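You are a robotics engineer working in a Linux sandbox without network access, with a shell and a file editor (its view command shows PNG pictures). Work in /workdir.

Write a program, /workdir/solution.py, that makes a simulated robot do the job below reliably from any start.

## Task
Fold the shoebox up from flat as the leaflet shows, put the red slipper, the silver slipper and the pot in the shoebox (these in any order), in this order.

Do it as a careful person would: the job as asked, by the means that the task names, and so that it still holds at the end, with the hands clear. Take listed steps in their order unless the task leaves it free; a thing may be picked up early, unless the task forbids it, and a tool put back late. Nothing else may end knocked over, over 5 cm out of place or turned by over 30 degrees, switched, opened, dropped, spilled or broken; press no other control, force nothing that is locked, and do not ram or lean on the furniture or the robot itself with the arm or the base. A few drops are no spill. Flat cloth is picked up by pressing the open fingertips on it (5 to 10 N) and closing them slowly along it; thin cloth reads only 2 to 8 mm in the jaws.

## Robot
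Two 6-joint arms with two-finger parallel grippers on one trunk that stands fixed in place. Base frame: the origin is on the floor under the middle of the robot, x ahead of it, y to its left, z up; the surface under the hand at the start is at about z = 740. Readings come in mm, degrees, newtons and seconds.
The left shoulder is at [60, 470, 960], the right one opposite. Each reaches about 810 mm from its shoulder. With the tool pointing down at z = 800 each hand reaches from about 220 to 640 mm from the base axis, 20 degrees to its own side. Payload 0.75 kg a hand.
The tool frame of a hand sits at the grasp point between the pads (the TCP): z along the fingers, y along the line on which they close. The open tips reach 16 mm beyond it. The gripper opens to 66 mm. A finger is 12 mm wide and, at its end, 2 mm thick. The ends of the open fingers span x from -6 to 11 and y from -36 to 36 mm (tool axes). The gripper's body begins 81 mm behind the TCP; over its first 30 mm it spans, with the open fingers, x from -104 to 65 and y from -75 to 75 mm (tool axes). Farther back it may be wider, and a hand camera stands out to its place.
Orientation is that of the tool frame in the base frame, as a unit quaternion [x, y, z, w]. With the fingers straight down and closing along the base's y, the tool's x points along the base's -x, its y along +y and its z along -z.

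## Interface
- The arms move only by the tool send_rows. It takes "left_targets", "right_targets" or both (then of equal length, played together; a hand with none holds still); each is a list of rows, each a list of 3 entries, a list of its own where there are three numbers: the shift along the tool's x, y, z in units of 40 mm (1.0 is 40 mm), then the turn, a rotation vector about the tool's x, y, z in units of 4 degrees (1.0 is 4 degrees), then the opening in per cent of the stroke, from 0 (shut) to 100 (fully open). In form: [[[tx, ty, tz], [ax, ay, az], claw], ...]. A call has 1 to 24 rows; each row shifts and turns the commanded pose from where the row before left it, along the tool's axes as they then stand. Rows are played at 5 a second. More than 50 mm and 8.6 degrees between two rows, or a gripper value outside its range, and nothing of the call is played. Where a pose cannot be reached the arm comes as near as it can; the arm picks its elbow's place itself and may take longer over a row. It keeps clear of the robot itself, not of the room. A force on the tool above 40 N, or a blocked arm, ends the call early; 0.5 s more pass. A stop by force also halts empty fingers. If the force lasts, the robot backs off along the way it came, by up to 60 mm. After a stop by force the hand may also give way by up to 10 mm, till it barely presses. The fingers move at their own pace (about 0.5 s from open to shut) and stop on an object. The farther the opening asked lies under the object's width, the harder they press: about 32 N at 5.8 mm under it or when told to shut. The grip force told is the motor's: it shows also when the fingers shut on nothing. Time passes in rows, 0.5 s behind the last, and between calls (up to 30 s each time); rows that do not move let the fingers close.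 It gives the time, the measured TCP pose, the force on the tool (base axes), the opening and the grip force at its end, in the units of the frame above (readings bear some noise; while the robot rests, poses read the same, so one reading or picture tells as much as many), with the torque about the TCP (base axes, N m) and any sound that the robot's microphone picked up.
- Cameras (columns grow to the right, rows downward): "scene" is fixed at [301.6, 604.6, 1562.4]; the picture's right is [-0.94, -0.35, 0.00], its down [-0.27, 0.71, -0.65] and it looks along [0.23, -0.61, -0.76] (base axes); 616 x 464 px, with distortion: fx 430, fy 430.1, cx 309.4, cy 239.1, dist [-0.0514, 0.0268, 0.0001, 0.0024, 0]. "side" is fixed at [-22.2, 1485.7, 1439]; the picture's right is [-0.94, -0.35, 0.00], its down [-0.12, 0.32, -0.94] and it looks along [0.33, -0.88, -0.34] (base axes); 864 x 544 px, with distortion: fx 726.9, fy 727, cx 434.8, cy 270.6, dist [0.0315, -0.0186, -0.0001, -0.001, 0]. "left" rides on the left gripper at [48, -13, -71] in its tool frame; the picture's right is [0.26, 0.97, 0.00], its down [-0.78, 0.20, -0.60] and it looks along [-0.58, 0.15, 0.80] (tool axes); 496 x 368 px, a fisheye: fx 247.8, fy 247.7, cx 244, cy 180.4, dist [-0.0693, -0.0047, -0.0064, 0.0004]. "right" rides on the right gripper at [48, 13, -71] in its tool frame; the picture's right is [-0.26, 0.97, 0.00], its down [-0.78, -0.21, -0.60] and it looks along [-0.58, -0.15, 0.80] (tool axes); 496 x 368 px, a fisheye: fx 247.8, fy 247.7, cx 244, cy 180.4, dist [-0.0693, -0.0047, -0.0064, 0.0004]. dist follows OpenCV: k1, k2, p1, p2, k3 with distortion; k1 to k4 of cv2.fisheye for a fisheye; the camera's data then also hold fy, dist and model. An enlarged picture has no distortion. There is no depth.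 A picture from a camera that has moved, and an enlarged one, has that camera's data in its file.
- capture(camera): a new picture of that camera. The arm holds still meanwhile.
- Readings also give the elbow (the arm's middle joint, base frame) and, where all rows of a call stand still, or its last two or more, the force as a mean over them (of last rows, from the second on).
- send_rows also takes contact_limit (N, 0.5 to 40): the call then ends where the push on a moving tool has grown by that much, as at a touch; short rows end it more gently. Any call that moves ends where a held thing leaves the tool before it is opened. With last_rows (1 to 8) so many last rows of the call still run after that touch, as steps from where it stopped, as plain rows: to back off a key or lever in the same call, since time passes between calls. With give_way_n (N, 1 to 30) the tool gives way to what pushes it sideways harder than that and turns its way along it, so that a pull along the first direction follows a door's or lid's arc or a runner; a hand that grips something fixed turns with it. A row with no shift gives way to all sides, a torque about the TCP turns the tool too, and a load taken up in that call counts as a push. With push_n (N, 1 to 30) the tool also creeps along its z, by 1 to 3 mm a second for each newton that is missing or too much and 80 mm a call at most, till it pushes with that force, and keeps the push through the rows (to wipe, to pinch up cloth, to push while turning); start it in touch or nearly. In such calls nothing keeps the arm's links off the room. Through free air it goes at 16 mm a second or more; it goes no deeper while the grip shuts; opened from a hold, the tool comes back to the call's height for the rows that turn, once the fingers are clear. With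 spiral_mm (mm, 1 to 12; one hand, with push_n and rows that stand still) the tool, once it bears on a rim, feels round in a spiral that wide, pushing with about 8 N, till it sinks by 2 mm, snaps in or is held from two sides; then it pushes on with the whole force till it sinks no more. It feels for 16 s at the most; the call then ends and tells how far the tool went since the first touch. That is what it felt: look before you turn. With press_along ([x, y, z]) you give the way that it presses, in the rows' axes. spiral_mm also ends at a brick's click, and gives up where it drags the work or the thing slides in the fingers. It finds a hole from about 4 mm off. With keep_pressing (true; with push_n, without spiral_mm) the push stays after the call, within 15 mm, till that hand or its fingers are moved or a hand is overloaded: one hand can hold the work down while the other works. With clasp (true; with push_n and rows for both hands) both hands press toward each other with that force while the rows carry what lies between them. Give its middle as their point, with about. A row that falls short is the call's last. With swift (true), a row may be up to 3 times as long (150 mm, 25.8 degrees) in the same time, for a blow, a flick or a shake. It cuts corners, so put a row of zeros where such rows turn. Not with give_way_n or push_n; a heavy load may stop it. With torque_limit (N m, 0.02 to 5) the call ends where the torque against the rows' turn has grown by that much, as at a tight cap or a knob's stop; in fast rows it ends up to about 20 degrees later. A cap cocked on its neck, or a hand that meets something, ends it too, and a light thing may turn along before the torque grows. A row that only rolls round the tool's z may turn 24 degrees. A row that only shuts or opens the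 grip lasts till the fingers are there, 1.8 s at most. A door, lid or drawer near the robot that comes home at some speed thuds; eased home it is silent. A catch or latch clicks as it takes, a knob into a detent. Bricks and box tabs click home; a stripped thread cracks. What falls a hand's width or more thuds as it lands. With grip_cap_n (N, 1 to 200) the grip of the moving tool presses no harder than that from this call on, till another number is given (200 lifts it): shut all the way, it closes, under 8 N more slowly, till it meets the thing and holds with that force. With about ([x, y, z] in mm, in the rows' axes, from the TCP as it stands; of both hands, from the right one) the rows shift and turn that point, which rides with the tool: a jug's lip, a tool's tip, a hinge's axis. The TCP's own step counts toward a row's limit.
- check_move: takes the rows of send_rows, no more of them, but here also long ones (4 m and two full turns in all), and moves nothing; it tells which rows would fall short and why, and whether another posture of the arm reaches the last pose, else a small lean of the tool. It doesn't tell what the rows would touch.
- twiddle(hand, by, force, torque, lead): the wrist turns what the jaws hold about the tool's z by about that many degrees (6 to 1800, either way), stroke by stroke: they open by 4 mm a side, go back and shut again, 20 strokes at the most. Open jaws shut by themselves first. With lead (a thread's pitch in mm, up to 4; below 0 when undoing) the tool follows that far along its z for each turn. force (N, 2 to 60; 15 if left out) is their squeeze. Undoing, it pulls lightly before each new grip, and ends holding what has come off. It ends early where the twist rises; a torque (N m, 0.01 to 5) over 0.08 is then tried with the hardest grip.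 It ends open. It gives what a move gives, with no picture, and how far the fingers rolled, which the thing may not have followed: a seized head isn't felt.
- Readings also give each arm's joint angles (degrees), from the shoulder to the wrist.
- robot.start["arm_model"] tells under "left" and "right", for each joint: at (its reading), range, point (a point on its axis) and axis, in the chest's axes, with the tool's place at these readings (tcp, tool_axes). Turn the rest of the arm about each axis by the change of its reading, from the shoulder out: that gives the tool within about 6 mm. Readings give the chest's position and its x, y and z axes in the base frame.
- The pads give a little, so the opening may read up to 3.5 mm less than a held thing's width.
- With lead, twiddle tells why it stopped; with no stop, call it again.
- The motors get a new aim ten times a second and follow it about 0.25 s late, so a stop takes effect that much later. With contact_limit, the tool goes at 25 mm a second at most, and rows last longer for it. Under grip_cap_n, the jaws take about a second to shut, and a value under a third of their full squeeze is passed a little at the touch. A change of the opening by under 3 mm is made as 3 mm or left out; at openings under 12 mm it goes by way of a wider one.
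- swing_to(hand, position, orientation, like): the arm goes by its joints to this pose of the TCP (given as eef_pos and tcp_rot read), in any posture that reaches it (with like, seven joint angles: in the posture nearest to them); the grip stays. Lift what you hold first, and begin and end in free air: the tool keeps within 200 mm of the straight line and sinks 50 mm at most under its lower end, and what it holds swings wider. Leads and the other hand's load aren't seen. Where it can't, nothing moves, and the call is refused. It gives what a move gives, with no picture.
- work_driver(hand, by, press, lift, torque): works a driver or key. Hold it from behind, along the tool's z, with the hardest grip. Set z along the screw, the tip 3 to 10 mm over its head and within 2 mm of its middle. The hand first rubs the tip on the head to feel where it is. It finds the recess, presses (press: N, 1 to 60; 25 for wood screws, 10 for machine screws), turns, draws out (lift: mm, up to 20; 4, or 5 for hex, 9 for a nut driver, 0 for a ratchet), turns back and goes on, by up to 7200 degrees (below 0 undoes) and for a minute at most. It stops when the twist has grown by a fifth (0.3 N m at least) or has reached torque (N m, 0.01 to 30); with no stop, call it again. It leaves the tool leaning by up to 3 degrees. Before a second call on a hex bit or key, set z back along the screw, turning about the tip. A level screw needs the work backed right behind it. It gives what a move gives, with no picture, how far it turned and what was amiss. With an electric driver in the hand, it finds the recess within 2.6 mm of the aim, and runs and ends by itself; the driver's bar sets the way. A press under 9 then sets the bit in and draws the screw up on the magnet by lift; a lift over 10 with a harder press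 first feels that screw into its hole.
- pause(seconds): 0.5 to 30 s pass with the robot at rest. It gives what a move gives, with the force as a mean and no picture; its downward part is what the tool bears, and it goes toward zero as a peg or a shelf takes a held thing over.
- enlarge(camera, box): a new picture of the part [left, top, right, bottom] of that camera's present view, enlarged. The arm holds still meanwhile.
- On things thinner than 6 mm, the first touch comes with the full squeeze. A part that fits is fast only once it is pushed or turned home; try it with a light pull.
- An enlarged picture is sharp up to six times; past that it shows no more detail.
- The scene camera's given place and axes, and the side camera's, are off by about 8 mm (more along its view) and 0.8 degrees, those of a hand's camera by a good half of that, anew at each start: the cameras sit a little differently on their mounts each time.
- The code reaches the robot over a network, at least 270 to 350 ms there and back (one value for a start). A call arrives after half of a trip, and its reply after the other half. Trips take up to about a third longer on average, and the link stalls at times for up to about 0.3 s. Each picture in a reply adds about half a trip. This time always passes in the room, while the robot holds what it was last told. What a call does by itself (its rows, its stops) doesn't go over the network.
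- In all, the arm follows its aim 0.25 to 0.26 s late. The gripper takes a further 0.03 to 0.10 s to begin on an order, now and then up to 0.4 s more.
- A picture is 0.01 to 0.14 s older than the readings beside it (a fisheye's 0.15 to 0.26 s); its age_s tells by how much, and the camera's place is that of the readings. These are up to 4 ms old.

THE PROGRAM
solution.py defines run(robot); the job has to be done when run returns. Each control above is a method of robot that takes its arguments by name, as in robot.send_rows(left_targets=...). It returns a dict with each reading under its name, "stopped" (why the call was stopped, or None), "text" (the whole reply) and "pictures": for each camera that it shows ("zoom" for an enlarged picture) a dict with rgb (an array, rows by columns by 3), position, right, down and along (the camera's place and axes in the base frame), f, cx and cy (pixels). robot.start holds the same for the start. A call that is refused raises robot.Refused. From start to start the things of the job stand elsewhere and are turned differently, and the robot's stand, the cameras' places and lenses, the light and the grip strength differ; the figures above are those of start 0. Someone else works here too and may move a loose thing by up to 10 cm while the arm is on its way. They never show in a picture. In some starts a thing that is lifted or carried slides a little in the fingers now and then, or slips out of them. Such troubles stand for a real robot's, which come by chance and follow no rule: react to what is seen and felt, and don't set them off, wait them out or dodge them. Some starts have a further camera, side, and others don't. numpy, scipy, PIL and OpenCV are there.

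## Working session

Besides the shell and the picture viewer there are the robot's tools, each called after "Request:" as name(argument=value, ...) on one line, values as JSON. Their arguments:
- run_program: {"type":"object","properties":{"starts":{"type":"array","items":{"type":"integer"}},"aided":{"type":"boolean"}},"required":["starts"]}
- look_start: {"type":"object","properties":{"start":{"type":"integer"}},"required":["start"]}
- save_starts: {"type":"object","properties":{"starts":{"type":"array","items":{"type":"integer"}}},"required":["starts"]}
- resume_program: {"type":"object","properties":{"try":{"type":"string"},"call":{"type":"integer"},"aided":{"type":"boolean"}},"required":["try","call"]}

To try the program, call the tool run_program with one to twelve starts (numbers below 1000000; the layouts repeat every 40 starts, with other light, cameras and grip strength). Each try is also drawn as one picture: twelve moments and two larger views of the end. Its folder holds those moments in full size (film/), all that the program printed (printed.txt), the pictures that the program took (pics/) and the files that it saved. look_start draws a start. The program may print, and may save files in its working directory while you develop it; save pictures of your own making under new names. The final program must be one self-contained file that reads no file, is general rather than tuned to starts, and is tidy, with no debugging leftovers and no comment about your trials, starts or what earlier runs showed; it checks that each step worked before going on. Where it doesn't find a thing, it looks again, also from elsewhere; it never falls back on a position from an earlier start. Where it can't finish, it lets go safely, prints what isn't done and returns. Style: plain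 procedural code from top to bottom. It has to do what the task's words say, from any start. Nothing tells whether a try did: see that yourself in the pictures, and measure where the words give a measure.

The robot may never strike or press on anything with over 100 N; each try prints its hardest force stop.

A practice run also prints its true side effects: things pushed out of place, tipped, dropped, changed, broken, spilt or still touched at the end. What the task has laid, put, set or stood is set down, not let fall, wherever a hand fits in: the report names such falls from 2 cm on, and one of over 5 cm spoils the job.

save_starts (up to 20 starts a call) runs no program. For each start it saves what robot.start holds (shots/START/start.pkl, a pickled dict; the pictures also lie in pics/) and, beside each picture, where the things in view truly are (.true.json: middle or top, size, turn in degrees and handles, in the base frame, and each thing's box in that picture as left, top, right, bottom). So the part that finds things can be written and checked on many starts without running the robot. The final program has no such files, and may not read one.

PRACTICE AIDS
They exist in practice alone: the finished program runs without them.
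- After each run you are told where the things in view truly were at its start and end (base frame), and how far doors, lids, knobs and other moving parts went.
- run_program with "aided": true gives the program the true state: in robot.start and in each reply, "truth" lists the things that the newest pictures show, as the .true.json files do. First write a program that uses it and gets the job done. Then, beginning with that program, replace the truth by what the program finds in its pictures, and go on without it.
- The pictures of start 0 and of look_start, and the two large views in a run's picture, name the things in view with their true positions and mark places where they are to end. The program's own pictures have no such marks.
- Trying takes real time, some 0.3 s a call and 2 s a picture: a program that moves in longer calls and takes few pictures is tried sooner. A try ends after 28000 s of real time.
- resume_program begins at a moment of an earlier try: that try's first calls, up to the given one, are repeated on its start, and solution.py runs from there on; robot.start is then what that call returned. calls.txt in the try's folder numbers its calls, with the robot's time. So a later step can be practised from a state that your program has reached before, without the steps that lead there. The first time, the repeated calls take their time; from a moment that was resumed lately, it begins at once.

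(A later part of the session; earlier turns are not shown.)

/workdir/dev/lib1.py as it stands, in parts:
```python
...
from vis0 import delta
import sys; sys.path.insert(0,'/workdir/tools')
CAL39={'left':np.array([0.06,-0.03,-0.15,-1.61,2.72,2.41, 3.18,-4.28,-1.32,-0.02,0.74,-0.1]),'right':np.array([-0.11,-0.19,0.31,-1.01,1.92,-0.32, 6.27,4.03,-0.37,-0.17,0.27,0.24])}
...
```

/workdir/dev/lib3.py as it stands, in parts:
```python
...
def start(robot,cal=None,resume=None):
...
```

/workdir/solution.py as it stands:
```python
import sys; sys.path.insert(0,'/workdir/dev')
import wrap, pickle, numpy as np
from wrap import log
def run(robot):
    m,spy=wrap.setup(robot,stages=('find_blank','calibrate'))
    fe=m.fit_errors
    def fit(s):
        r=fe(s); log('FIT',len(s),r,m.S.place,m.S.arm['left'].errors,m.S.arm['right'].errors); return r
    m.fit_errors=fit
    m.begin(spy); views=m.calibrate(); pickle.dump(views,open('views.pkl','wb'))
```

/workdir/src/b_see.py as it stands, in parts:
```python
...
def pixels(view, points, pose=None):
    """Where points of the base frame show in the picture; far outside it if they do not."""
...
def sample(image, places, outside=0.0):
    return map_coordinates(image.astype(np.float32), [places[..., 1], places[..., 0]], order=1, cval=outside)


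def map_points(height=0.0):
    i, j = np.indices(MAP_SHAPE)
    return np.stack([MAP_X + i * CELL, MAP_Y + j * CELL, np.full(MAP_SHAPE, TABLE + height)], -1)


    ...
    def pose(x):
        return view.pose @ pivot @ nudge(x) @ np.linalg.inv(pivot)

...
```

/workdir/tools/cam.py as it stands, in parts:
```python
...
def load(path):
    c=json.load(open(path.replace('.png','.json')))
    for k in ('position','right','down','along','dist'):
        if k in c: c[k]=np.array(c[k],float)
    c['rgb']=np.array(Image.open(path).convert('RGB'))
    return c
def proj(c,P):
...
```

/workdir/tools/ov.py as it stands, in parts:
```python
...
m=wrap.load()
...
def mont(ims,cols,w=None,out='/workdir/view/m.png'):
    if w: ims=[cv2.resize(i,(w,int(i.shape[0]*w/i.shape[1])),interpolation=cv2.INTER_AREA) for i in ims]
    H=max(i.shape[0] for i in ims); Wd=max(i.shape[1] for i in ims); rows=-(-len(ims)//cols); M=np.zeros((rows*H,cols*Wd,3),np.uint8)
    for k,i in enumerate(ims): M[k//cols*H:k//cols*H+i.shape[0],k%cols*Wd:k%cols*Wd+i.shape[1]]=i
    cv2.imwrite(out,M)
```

View /workdir/view/m.png

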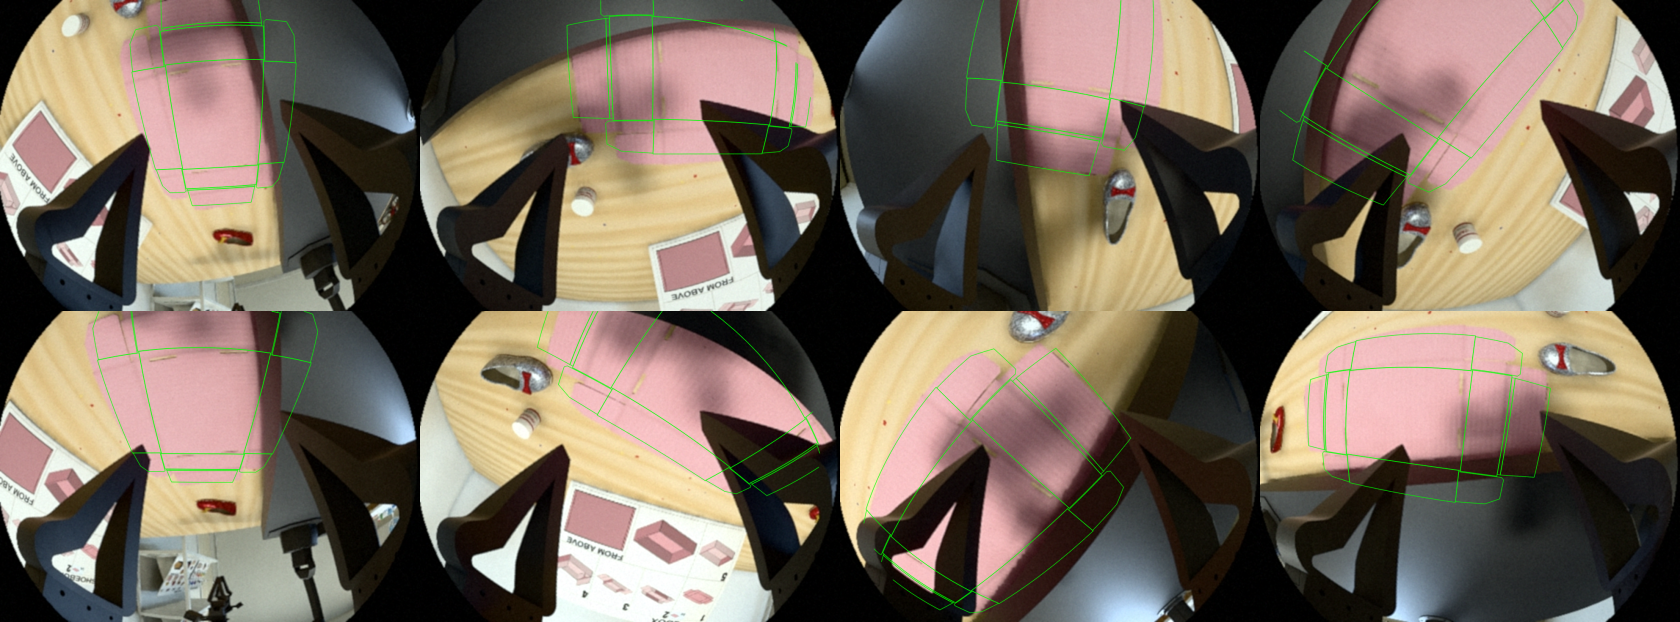

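```bash
cd /workdir; ls -l --time-style=full-iso runs/033_start0/sol_used.py runs/033_start*/views.pkl runs/033_start*/film.png | awk '{print $7,$9}' | sort | sed -n '1p;2p;$p'; cat tools/cam.py | head -40; python3 - <<'E'
import json,glob
for s in range(40):
    T={}
    for f in glob.glob(f'shots/{s}/pics/*.true.json'):
        d=json.load(open(f))
        for t in (d if isinstance(d,list) else d.get('things',d)):
            T[t['name']]=t
    if s==0: print({k:v for k,v in T.items() if 'pivot' not in v})
    def g(k):
        t=[v for n,v in T.items() if n==k or (k!='shoebox' and k in n)]
        if not t: return '-'
        t=t[0]; c=t.get('centre') or t.get('top'); return f"{c[0]:.0f},{c[1]:.0f},{t.get('yaw',0):.0f}"
    print(s,*[g(k) for k in ('shoebox','leaflet','red slipper','silver slipper','pot')],[k for k in T if 'shoebox' not in k and 'slipper' not in k and k!='pot'],sep=' | ')
E
```

```text
00:00:00.000000000 runs/033_start0/film.png
00:00:00.000000000 runs/033_start10/film.png
13:29:34.318662669 runs/033_start24/views.pkl
import numpy as np, cv2, json, pickle
from PIL import Image
def load(path):
    c=json.load(open(path.replace('.png','.json')))
    for k in ('position','right','down','along','dist'):
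        if k in c: c[k]=np.array(c[k],float)
    c['rgb']=np.array(Image.open(path).convert('RGB'))
    return c
def proj(c,P):
    P=np.asarray(P,float); d=P-c['position']
    x,y,z=d@c['right'],d@c['down'],d@c['along']
    m=c.get('model'); fy=c.get('fy',c['f'])
    if m=='fisheye':
        r=np.hypot(x,y)+1e-9; t=np.arctan2(r,z); k=c['dist']; t2=t*t
        s=t*(1+t2*(k[0]+t2*(k[1]+t2*(k[2]+t2*k[3]))))/r
        a,b=x*s,y*s; bad=t>1.35
    else:
        a,b=x/z,y/z; bad=(z<=0)
        if m=='radial':
            k1,k2,p1,p2,k3=c['dist']; r2=a*a+b*b; g=1+r2*(k1+r2*(k2+r2*k3)); bad|=r2>1.5
            a,b=a*g+2*p1*a*b+p2*(r2+2*a*a), b*g+p1*(r2+2*b*b)+2*p2*a*b
    o=np.stack([c['f']*a+c['cx'],fy*b+c['cy']],-1); o[bad]=-1e4
    return o
def top(c,x0=50,x1=900,y0=-600,y1=500,z=741,s=2.):
    X,Y=np.meshgrid(np.arange(x1,x0,-s),np.arange(y1,y0,-s),indexing='ij')
    uv=proj(c,np.stack([X,Y,np.full_like(X,z)],-1)).astype(np.float32)
    return cv2.remap(c['rgb'],uv[...,0],uv[...,1],cv2.INTER_LINEAR)
def truth(s):
    T={}
    for c in ['scene','left','right','side']:
        for t in json.load(open(f'/workdir/shots/{s}/pics/000_{c}.true.json'))['things']: T[t['name']]=t
    return T
{'shoebox': {'name': 'shoebox', 'centre': [466.0, -9.0, 741.0], 'size': [211.0, 152.0, 2.0], 'yaw': -101.0, 'tilt': 0, 'foot_top_z': [740.0, 742.0], 'box': [81, 53, 205, 180]}, 'red slipper': {'name': 'red slipper', 'centre': [489.0, 322.0, 758.0], 'size': [54.0, 127.0, 36.0], 'yaw': 126.0, 'tilt': 0, 'foot_top_z': [740.0, 777.0], 'box': [290, 148, 309, 205]}, 'shoebox inside': {'name': 'shoebox inside', 'top': [470.0, -10.0, 742.0], 'size': [172.0, 126.0], 'yaw': -101.0}, 'silver slipper': {'name': 'silver slipper', 'centre': [478.0, -307.0, 758.0], 'size': [54.0, 127.0, 36.0], 'yaw': -26.0, 'tilt':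 0, 'foot_top_z': [740.0, 777.0], 'box': [11, 86, 53, 143]}, 'pot': {'name': 'pot', 'centre': [631.0, -295.0, 759.0], 'size': [37.0, 37.0, 39.0], 'yaw': -79.0, 'tilt': 0, 'foot_top_z': [740.0, 779.0]}}
0 | 466,-9,-101 | - | 489,322,126 | 478,-307,-26 | 631,-295,-79 | []
1 | 449,10,-87 | - | 326,319,-85 | 345,-300,51 | 523,-286,-93 | []
2 | 344,32,-78 | - | 330,326,-38 | 346,-309,130 | 460,-290,-90 | []
3 | 416,-155,-105 | - | 446,237,-75 | 459,-425,-87 | 564,-390,-87 | []
4 | 402,-82,-116 | - | 366,211,108 | 318,-416,50 | 479,-394,-96 | []
5 | 454,1,-75 | - | 435,325,174 | 388,-284,-93 | 575,-291,-94 | []
6 | 429,-33,-78 | - | 361,340,-59 | 346,-316,115 | 558,-292,-90 | []
7 | 440,-29,-71 | - | 444,341,146 | 363,-265,-103 | 585,-291,-83 | []
8 | 434,-37,-63 | - | 361,325,12 | 445,-330,-157 | 583,-286,-98 | []
9 | 409,-12,-71 | - | 370,296,107 | 459,-271,96 | 565,-285,-93 | []
10 | 407,-117,-82 | - | 358,235,-75 | 382,-381,-74 | 510,-390,-90 | []
11 | 437,50,-109 | - | 344,379,8 | 391,-279,146 | 564,-240,-81 | []
12 | 380,-85,-60 | - | 428,271,-75 | 335,-339,-92 | 506,-345,-84 | []
13 | 333,-46,-56 | - | 356,263,53 | 329,-360,19 | 484,-341,-74 | []
14 | 409,-25,-98 | - | 313,264,107 | 395,-360,-151 | 513,-342,-77 | []
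15 | 380,-45,-69 | - | 363,299,-64 | 367,-363,-170 | 444,-342,-106 | []
16 | 291,-88,-120 | 648,-14,-99 | 362,297,41 | 327,-367,-45 | 460,-340,-90 | []
17 | 280,46,85 | - | 348,356,-121 | 296,-268,-5 | 426,-241,-64 | []
18 | 351,47,-77 | - | 338,367,-175 | 403,-263,64 | 524,-235,-109 | []
19 | 375,20,-95 | - | 308,323,-141 | 336,-303,-120 | 512,-290,-93 | []
20 | 381,34,-67 | - | 351,299,-101 | 364,-364,-45 | 467,-342,-89 | []
21 | 415,-16,-86 | - | 399,316,-68 | 360,-316,-60 | 577,-293,-84 | []
22 | 414,5,-72 | - | 386,346,78 | 304,-254,-97 | 517,-290,-86 | []
23 | 395,52,-105 | - | 323,389,-164 | 329,-257,-104 | 440,-243,-106 | []
24 | 475,-89,-89 | - | 352,223,113 | 405,-381,101 | 562,-386,-104 | []
25 | 460,-72,-65 | - | 414,280,-48 | 361,-356,22 | 556,-338,-109 | []
26 | 331,14,65 | - | 334,296,-92 | 307,-308,-93 | 481,-345,-98 | []
27 | 421,-86,-71 | - | 360,230,46 | 330,-406,-120 | 510,-389,-105 | []
28 | 365,-39,-65 | - | 354,281,-135 | 376,-351,0 | 490,-339,-90 | []
29 | 258,-19,-100 | 623,15,-81 | 307,342,55 | 307,-304,175 | 400,-286,-106 | []
30 | 382,1,-60 | - | 353,302,130 | 334,-315,-133 | 510,-290,-90 | []
31 | 412,-57,-99 | - | 324,333,-2 | 306,-298,-110 | 467,-293,-108 | []
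32 | 447,-32,-65 | - | 403,311,-89 | 364,-329,162 | 559,-290,-87 | []
33 | 410,-52,-84 | - | 387,236,-94 | 392,-346,-74 | 575,-335,-74 | []
34 | 449,-94,-100 | - | 415,274,164 | 399,-376,-92 | 554,-341,-63 | []
35 | 364,-162,-85 | - | 370,185,-61 | 344,-453,-79 | 491,-443,-83 | []
36 | 485,-129,-83 | - | 398,194,101 | 441,-468,-162 | 556,-438,-96 | []
37 | 434,-14,-110 | - | 322,267,84 | 362,-368,43 | 527,-337,-80 | []
38 | 443,-110,85 | - | 372,296,-5 | 359,-379,113 | 558,-341,-87 | []
39 | 411,-17,-91 | - | 403,336,-56 | 327,-298,14 | 534,-286,-86 | []
```

```bash
cd /workdir; cat > /tmp/t.py <<'E'
import sys; sys.path.insert(0,'/workdir/tools')
from ov import *
ims=[]
for s in (0,2,8,10,12,13,17,24,33,37,39):
    views=pickle.load(open(f'/workdir/runs/033_start{s}/views.pkl','rb'))
    P=m.map_points()
    st=[]
    for v in views:
        px=m.pixels(v,P); c=np.stack([m.sample(v.lens['rgb'][...,k],px,np.nan) for k in range(3)],-1); c[m.sample(v.lit,px)<.5]=np.nan; st.append(c)
    med=np.nan_to_num(np.nanmedian(st,0)).astype(np.uint8)
    im=np.ascontiguousarray(med[::-1,::-1,::-1]); im=cv2.resize(im,None,fx=1.5,fy=1.5); cv2.putText(im,str(s),(4,16),0,.6,(0,255,255),2); ims.append(im)
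mont(ims,3)
E
python3 /tmp/t.py 2>/dev/null
```

```text
(no output)
```

View /workdir/view/m.png

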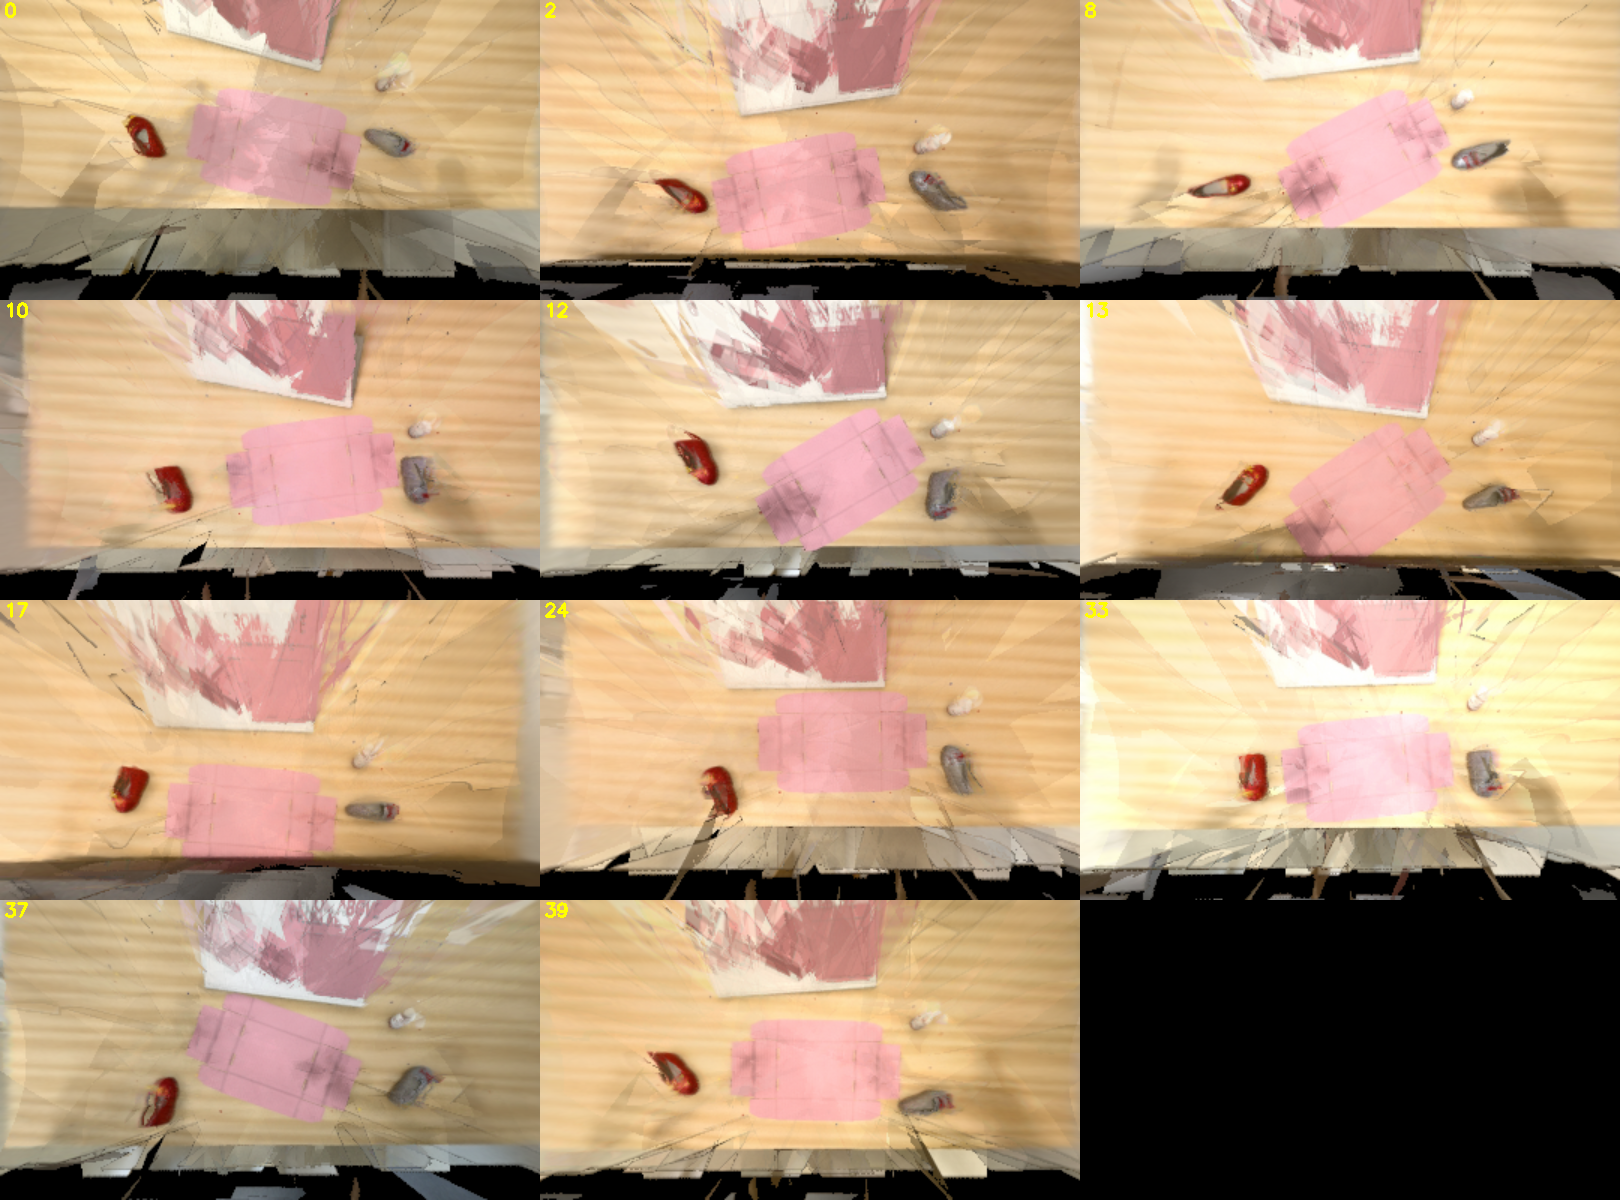

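```bash
cd /workdir; ls runs | tr '\n' ' '; for r in $(ls runs | grep start39 | tail -14); do echo "== $r"; grep -v -E '^(import|from|def run)' runs/$r/solution.py | cut -c1-260 | head -7; done
```

```text
003_start5 004_start39 005_start39 006_start19 006_start39 007_start39 008_start39 009_start39 010_start39 011_start39 012_start39 013_start39 014_start39 015_start39 016_start39 017_start39 018_start39 019_start19 019_start39 020_start39 021_start39 022_start39 023_start39 024_start39 025_start39 026_start39 027_start39 028_start39 029_start39 030_start39 031_start39 032_start39 033_start0 033_start10 033_start12 033_start13 033_start17 033_start2 033_start24 033_start29 033_start33 033_start37 033_start39 033_start8 == 020_start39
def lift(h,su,v,name,lean=0,tilt=5,push=6,top=40):
    s=SIDE[h]; y=np.array([s,0,0]); f=su*s; B=box(); n=B[:3,0]*su
    zax=Rot.from_rotvec([0,np.radians(tilt)*su,0]).apply([0,-s*sd(lean),-cd(lean)]); y=Rot.from_rotvec([0,np.radians(tilt)*su,0]).apply(y)
    def L(d,z): return tipP(B,[su*d,v,z],zax,y,f,66)
    def rep(): log('      ',tip(h,box(),f)[[0,2]],tip(h,box(),-f)[[0,2]],'A',now(name))
    travel(h,L(141,60)); H(h,L(141,12),mm=12,tag='pre'); H(h,[L(141,0),(None,None,[0,0,-4])],mm=4,tag='down'); rep()
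    H(h,[L(133,0),(None,None,[0,0,-4]-n*push)],mm=3,tag='push'); rep()
== 021_start39
def lift(h,su,v,name,lean=0,tilt=5,push=6,top=40):
    s=SIDE[h]; y=np.array([s,0,0]); f=su*s; B=box(); n=B[:3,0]*su
    zax=Rot.from_rotvec([0,np.radians(tilt)*su,0]).apply([0,-s*sd(lean),-cd(lean)]); y=Rot.from_rotvec([0,np.radians(tilt)*su,0]).apply(y)
    def L(d,z): return tipP(B,[su*d,v,z],zax,y,f,66)
    def rep(): log('      ',tip(h,box(),f)[[0,2]],tip(h,box(),-f)[[0,2]],'A',now(name))
    travel(h,L(141,60)); H(h,L(141,12),mm=12,tag='pre'); H(h,[L(141,0),(None,None,[0,0,-4])],mm=4,tag='down'); rep()
    H(h,[L(133,0),(None,None,[0,0,-4]-n*push)],mm=3,tag='push'); rep()
== 022_start39
def lift(h,su,v,name,lean=0,tilt=5,cap_=3,sp=.5,top=8):
    log('=== tilt',tilt,'cap',cap_,'sp',sp,'lean',lean)
    s=SIDE[h]; y=np.array([s,0,0]); f=su*s; B=box(); n=B[:3,0]*su
    zax=Rot.from_rotvec([0,np.radians(tilt)*su,0]).apply([0,-s*sd(lean),-cd(lean)]); y=Rot.from_rotvec([0,np.radians(tilt)*su,0]).apply(y)
    def L(d,z): return tipP(B,[su*d,v,z],zax,y,f,66)
    def rep(): log('      ',tip(h,box(),f)[[0,2]],S.r[h+'_opening'],'A',now(name),end_())
    def end_(): return ';'
== 023_start39
def frame(h,su,lean,tilt):
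    s=SIDE[h]; R=Rot.from_rotvec([0,np.radians(tilt)*su,0])
    return R.apply([0,-s*sd(lean),-cd(lean)]),R.apply([s,0,0])
def lift(h,su,v,name,lean=0,tilt=5,cap_=3,sp=.5,top=8):
    log('=== tilt',tilt,'cap',cap_,'sp',sp,'lean',lean)
    s=SIDE[h]; f=su*s; B=box(); n=B[:3,0]*su; zax,y=frame(h,su,lean,tilt); z0=5*sd(lean)
    def L(d,z): return tipP(B,[su*d,v,z+z0],zax,y,f,66)
== 024_start39
def frame(h,su,lean,tilt):
    s=SIDE[h]; R=Rot.from_rotvec([0,np.radians(tilt)*su,0])
    return R.apply([0,-s*sd(lean),-cd(lean)]),R.apply([s,0,0])
def lift(h,su,v,name,lean=0,tilt=5,cap_=3,roll=0):
    log('=== tilt',tilt,'cap',cap_,'roll',roll,'lean',lean)
    s=SIDE[h]; f=su*s; B=box(); n=B[:3,0]*su; z0=9*sd(lean)
    def L(d,z,t=tilt): return tipP(B,[su*d,v,z+z0+2.2*sd(t)],*frame(h,su,lean,t),f,66)
== 025_start39
def frame(h,su,lean,tilt):
    s=SIDE[h]; R=Rot.from_rotvec([0,np.radians(tilt)*su,0])
    return R.apply([0,-s*sd(lean),-cd(lean)]),R.apply([s,0,0])
def lift(h,su,v,name,mode,tilt=5,cap_=3,N=6):
    log('===',mode,'tilt',tilt,'cap',cap_,'N',N)
    s=SIDE[h]; f=su*s; B=box(); n=B[:3,0]*su; F=np.array([0,0,-N])
    def L(d,z,t=tilt,dv=0): return tipP(B,[su*d,v+dv,z],*frame(h,su,0,t),f,66)
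== 026_start39
    start(robot,CAL39)
    drag(385,45,0)
    pin('right',45,-25,lean=35,o=4,F=18)
    wall('left',-1,'FW')
    unpin('right'); park('left')
    pin('right',-35,-25,lean=35,o=4,F=18)
    wall('left',1,'BW')
== 027_start39
    start(robot,resume=('/workdir/runs/026_start39',93))
    wall('left',1,'BW')
    unpin('right'); park('left')
    pin('right',20,-65,lean=30,o=4,F=14)
    ear('left',-1); ear('left',1)
    end1('left'); end2('left')
    cap('scene'); cap('left')
== 028_start39
    start(robot,resume=('/workdir/runs/026_start39',93))
    wall('left',1,'BW',v=60)
    unpin('right'); park('left')
    pin('right',20,-65,lean=30,o=4,F=14)
    ear('left',-1); ear('left',1)
    end1('left'); end2('left')
    cap('scene'); cap('left')
== 029_start39
    start(robot,resume=('/workdir/runs/028_start39',140))
    raise_end('left'); cap('scene'); roll('left')
    cap('scene'); cap('left')
== 030_start39
    start(robot,resume=('/workdir/runs/028_start39',102))
    unpin('right'); park('left'); pin('right',0,-25,lean=30,o=2,F=14)
    crease('left',-1); crease('left',1,(162,))
    cap('scene'); cap('left')
== 031_start39
    start(robot,resume=('/workdir/runs/030_start39',131))
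    park('left')
    for su in (-1,1):
        unpin('right'); pin('right',-su*35,-55,lean=30,o=2,F=14); ear('left',su); park('left')
    unpin('right'); pin('right',0,-44,lean=30,o=2,F=14)
    if lift('left',V,223,U*0,['LOW','LWT','LIW'],span=90):
        raise_end('left'); roll('left')
== 032_start39
    start(robot,resume=('/workdir/runs/031_start39',196))
    h='left'; n=V; B=box()
    def L(o,tilt,d,z): return (hand(B,h,n,n*d+W*z,o,tilt),o)
    H(h,L(25,-8,109.5,10),mm=4,deg=3,tag='low')
    for o in (20,16,12,8,4,0):
        r=H(h,L(o,-8,109,10),mm=2,hold=1,tag=f'close{o}'); log('      ',r['left_finger_force'],*outer(h,B,n))
    cap('left')
== 033_start39
    m,spy=wrap.setup(robot,stages=('find_blank','calibrate'))
    fe=m.fit_errors
    def fit(s):
        r=fe(s); log('FIT',len(s),r,m.S.place,m.S.arm['left'].errors,m.S.arm['right'].errors); return r
    m.fit_errors=fit
    m.begin(spy); views=m.calibrate(); pickle.dump(views,open('views.pkl','wb'))
```

```bash
cd /workdir; cat tools/geom.py | head -30; python3 - <<'E'
import sys; sys.path.insert(0,'tools')
from cam import *
import cv2
from scipy.spatial.transform import Rotation as R
ims=[]
for s,cam in ((0,'side'),(0,'scene')):
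    st=pickle.load(open(f'shots/{s}/start.pkl','rb')); c=load(f'shots/{s}/pics/000_{cam}.png'); k=5 if cam=='side' else 3
    h='left'; Rm=R.from_quat(st[h+'_tcp_rot']).as_matrix(); p=np.array(st[h+'_eef_pos'])
    im=cv2.resize(c['rgb'][...,::-1].copy(),None,fx=k,fy=k,interpolation=cv2.INTER_CUBIC)
    pts=np.array([[0,75,-81],[0,-75,-81],[66,25,-65],[66,-25,-65],[-104,22,-81],[-104,-22,-81],[0,33,16],[0,-33,16],[0,0,-199.8],[0,0,-125]])
    q=(proj(c,pts@Rm.T+p)+.5)*k
    for a in q: cv2.circle(im,tuple(a.astype(int)),3,(0,255,0),-1)
    m=q.mean(0).astype(int); ims.append(cv2.copyMakeBorder(im,500,500,500,500,0)[m[1]+500-450:m[1]+500+350,m[0]+500-400:m[0]+500+400])
cv2.imwrite('view/m.png',np.hstack(ims))
E
```

```text
import json, numpy as np, pickle
from collections import defaultdict
acc=defaultdict(list)
for s in range(40):
    T={}
    for c in ['scene','left','right','side']:
        for t in json.load(open(f'/workdir/shots/{s}/pics/000_{c}.true.json'))['things']: T[t['name']]=t
    b=T['shoebox']; c=np.array(b['centre'])
    v=(np.array(T['shoebox left inner wall']['handles'][0])-c) if 'shoebox right inner wall' not in T else (c-np.array(T['shoebox right inner wall']['handles'][0])) if 'shoebox left inner wall' not in T else np.array(T['shoebox left inner wall']['handles'][0])-np.array(T['shoebox right inner wall']['handles'][0]); v[2]=0; v/=np.linalg.norm(v)
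    u=np.array([v[1],-v[0],0]); R=np.array([u,v,[0,0,1]])
    for n,t in T.items():
        if n.startswith('shoebox'):
            for k in ('centre','pivot','top'):
                if k in t: acc[n,k].append(R@(np.array(t[k])-c))
            if 'handles' in t: acc[n,'handle'].append(R@(np.array(t['handles'][0])-c))
            if 'axis' in t: acc[n,'axis'].append(R@np.array(t['axis']))
    st=pickle.load(open(f'/workdir/shots/{s}/start.pkl','rb'))
    if s>15: print(s, 'ang',round(np.degrees(np.arctan2(u[1],u[0])),1), c[:2], st['left_eef_pos'],st['right_eef_pos'],st['pictures']['scene']['position'],st['pictures']['scene']['f'],st['pictures']['scene']['rgb'].shape, st['pictures']['side']['position'])
for k in sorted(acc): print(k,np.mean(acc[k],0).round(2),np.std(acc[k],0).round(1),len(acc[k]))
```

View /workdir/view/m.png

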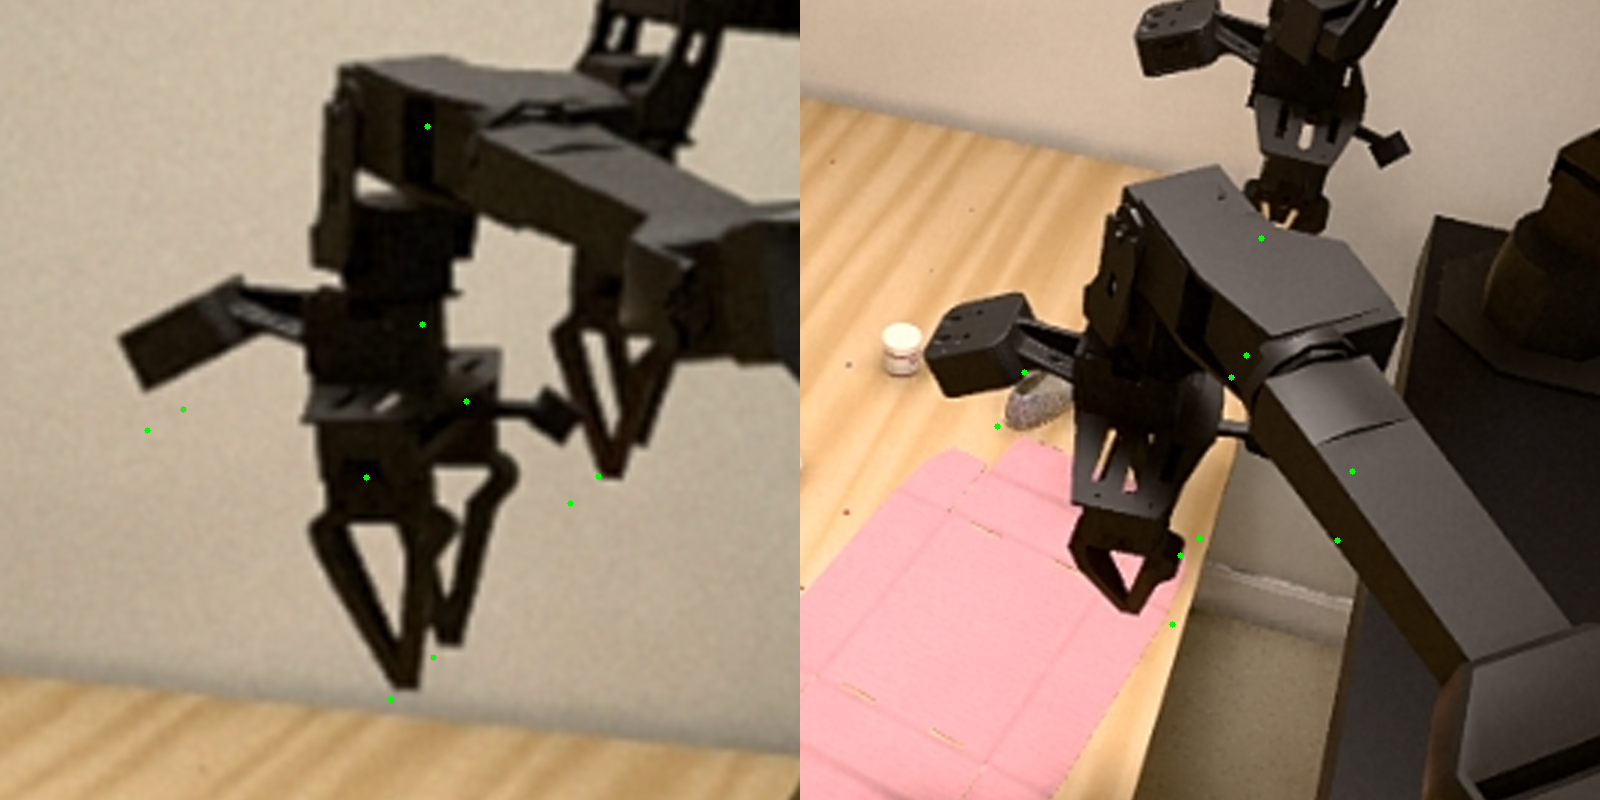

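```bash
cd /workdir; cat > /tmp/t.py <<'E'
import sys; sys.path.insert(0,'/workdir/tools')
from ov import *
ims=[]
for s in (0,2,12,13,17,33):
    views=pickle.load(open(f'/workdir/runs/033_start{s}/views.pkl','rb'))
    st=pickle.load(open(f'/workdir/runs/033_start{s}/state_0043.pkl','rb'))
    P=m.map_points(); near=np.linalg.norm(P[...,:2]-st['place'][:2],axis=-1)<380
    Y=[];refs=[]
    for v in views:
        px=m.pixels(v,P); y=m.sample(v.light[...,1]-v.light[...,2],px,np.nan); y[m.sample(v.lit,px)<.99]=np.nan
        ref=np.nanpercentile(y[near],75); refs.append(ref); Y.append(y/ref)
    print(s,np.round(refs,2)*100)
    for A in (np.nanmedian(Y,0),np.nanpercentile(Y,80,0)):
        im=cv2.applyColorMap(np.clip(np.nan_to_num(A)*128+40,0,255).astype(np.uint8)[::-1,::-1].copy(),cv2.COLORMAP_JET); cv2.putText(im,str(s),(4,16),0,.6,(255,255,255),2); ims.append(im)
mont(ims,4)
E
python3 /tmp/t.py 2>/dev/null
```

```text
0 [27. 26. 28. 26. 25. 24. 24. 26. 25. 28. 28. 27. 23. 25. 25. 26.]
2 [31. 29. 30. 29. 30. 28. 30. 31. 28. 32. 32. 30. 27. 29. 31. 30.]
12 [24. 23. 24. 23. 23. 23. 23. 24. 23. 27. 26. 25. 21. 25. 22. 24.]
13 [30. 30. 32. 28. 33. 29. 30. 34. 29. 35. 34. 30. 27. 30. 30. 31.]
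17 [31. 30. 31. 29. 32. 29. 30. 32. 28. 31. 31. 31. 28. 30. 31. 31.]
33 [21. 20. 22. 20. 21. 19. 20. 22. 17. 22. 25. 21. 16. 20. 18. 21.]
```

View /workdir/view/m.png

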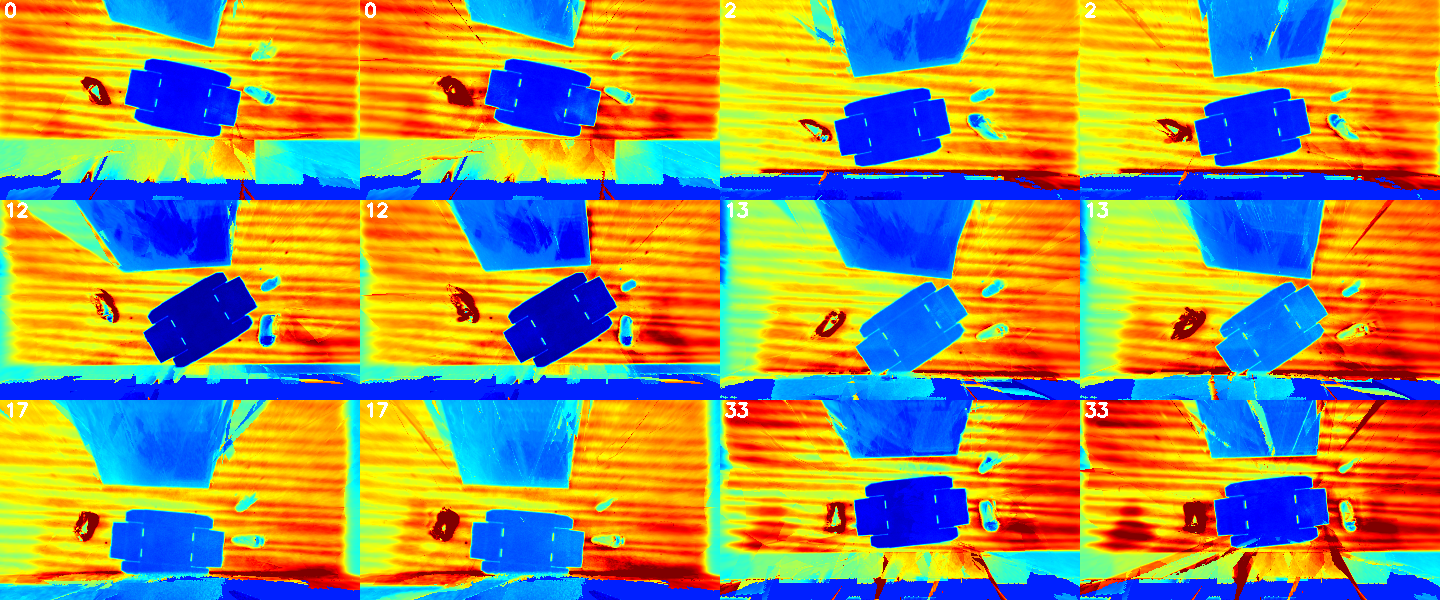

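```bash
cd /workdir; cat > /tmp/t.py <<'E'
import sys; sys.path.insert(0,'/workdir/tools')
from ov import *
ims=[]
for s in (0,12,13,33):
    views=pickle.load(open(f'/workdir/runs/033_start{s}/views.pkl','rb'))
    d=pickle.load(open(f'/workdir/runs/033_start{s}/shot_0042.pkl','rb'))
    for name in ('red slipper','silver slipper','pot'):
        c=np.array(d['T'][name]['centre'])
        g=np.arange(90,-90,-.9); P=c+np.stack([*np.meshgrid(g,g,indexing='ij'),np.zeros((len(g),len(g)))],-1)
        def sc(v):
            px=m.pixels(v,P[50:-50,50:-50]); return m.sample(v.lit,px).mean()*500-np.linalg.norm(v.pose[:2,3]-c[:2])
        v=max(views,key=sc); px=m.pixels(v,P).astype(np.float32)
        ims.append(cv2.remap(v.lens['rgb'][...,::-1].copy(),px[...,0],px[...,1],cv2.INTER_CUBIC))
        y=m.sample(v.light[...,1]-v.light[...,2],px); r=m.sample(v.light[...,0]-v.light[...,1],px)
        for A in (y/np.median(y)*128+40,(r-np.median(r))*400+128): ims.append(cv2.applyColorMap(np.clip(A,0,255).astype(np.uint8),cv2.COLORMAP_JET))
mont(ims,9,180)
E
python3 /tmp/t.py 2>/dev/null
```

```text
(no output)
```

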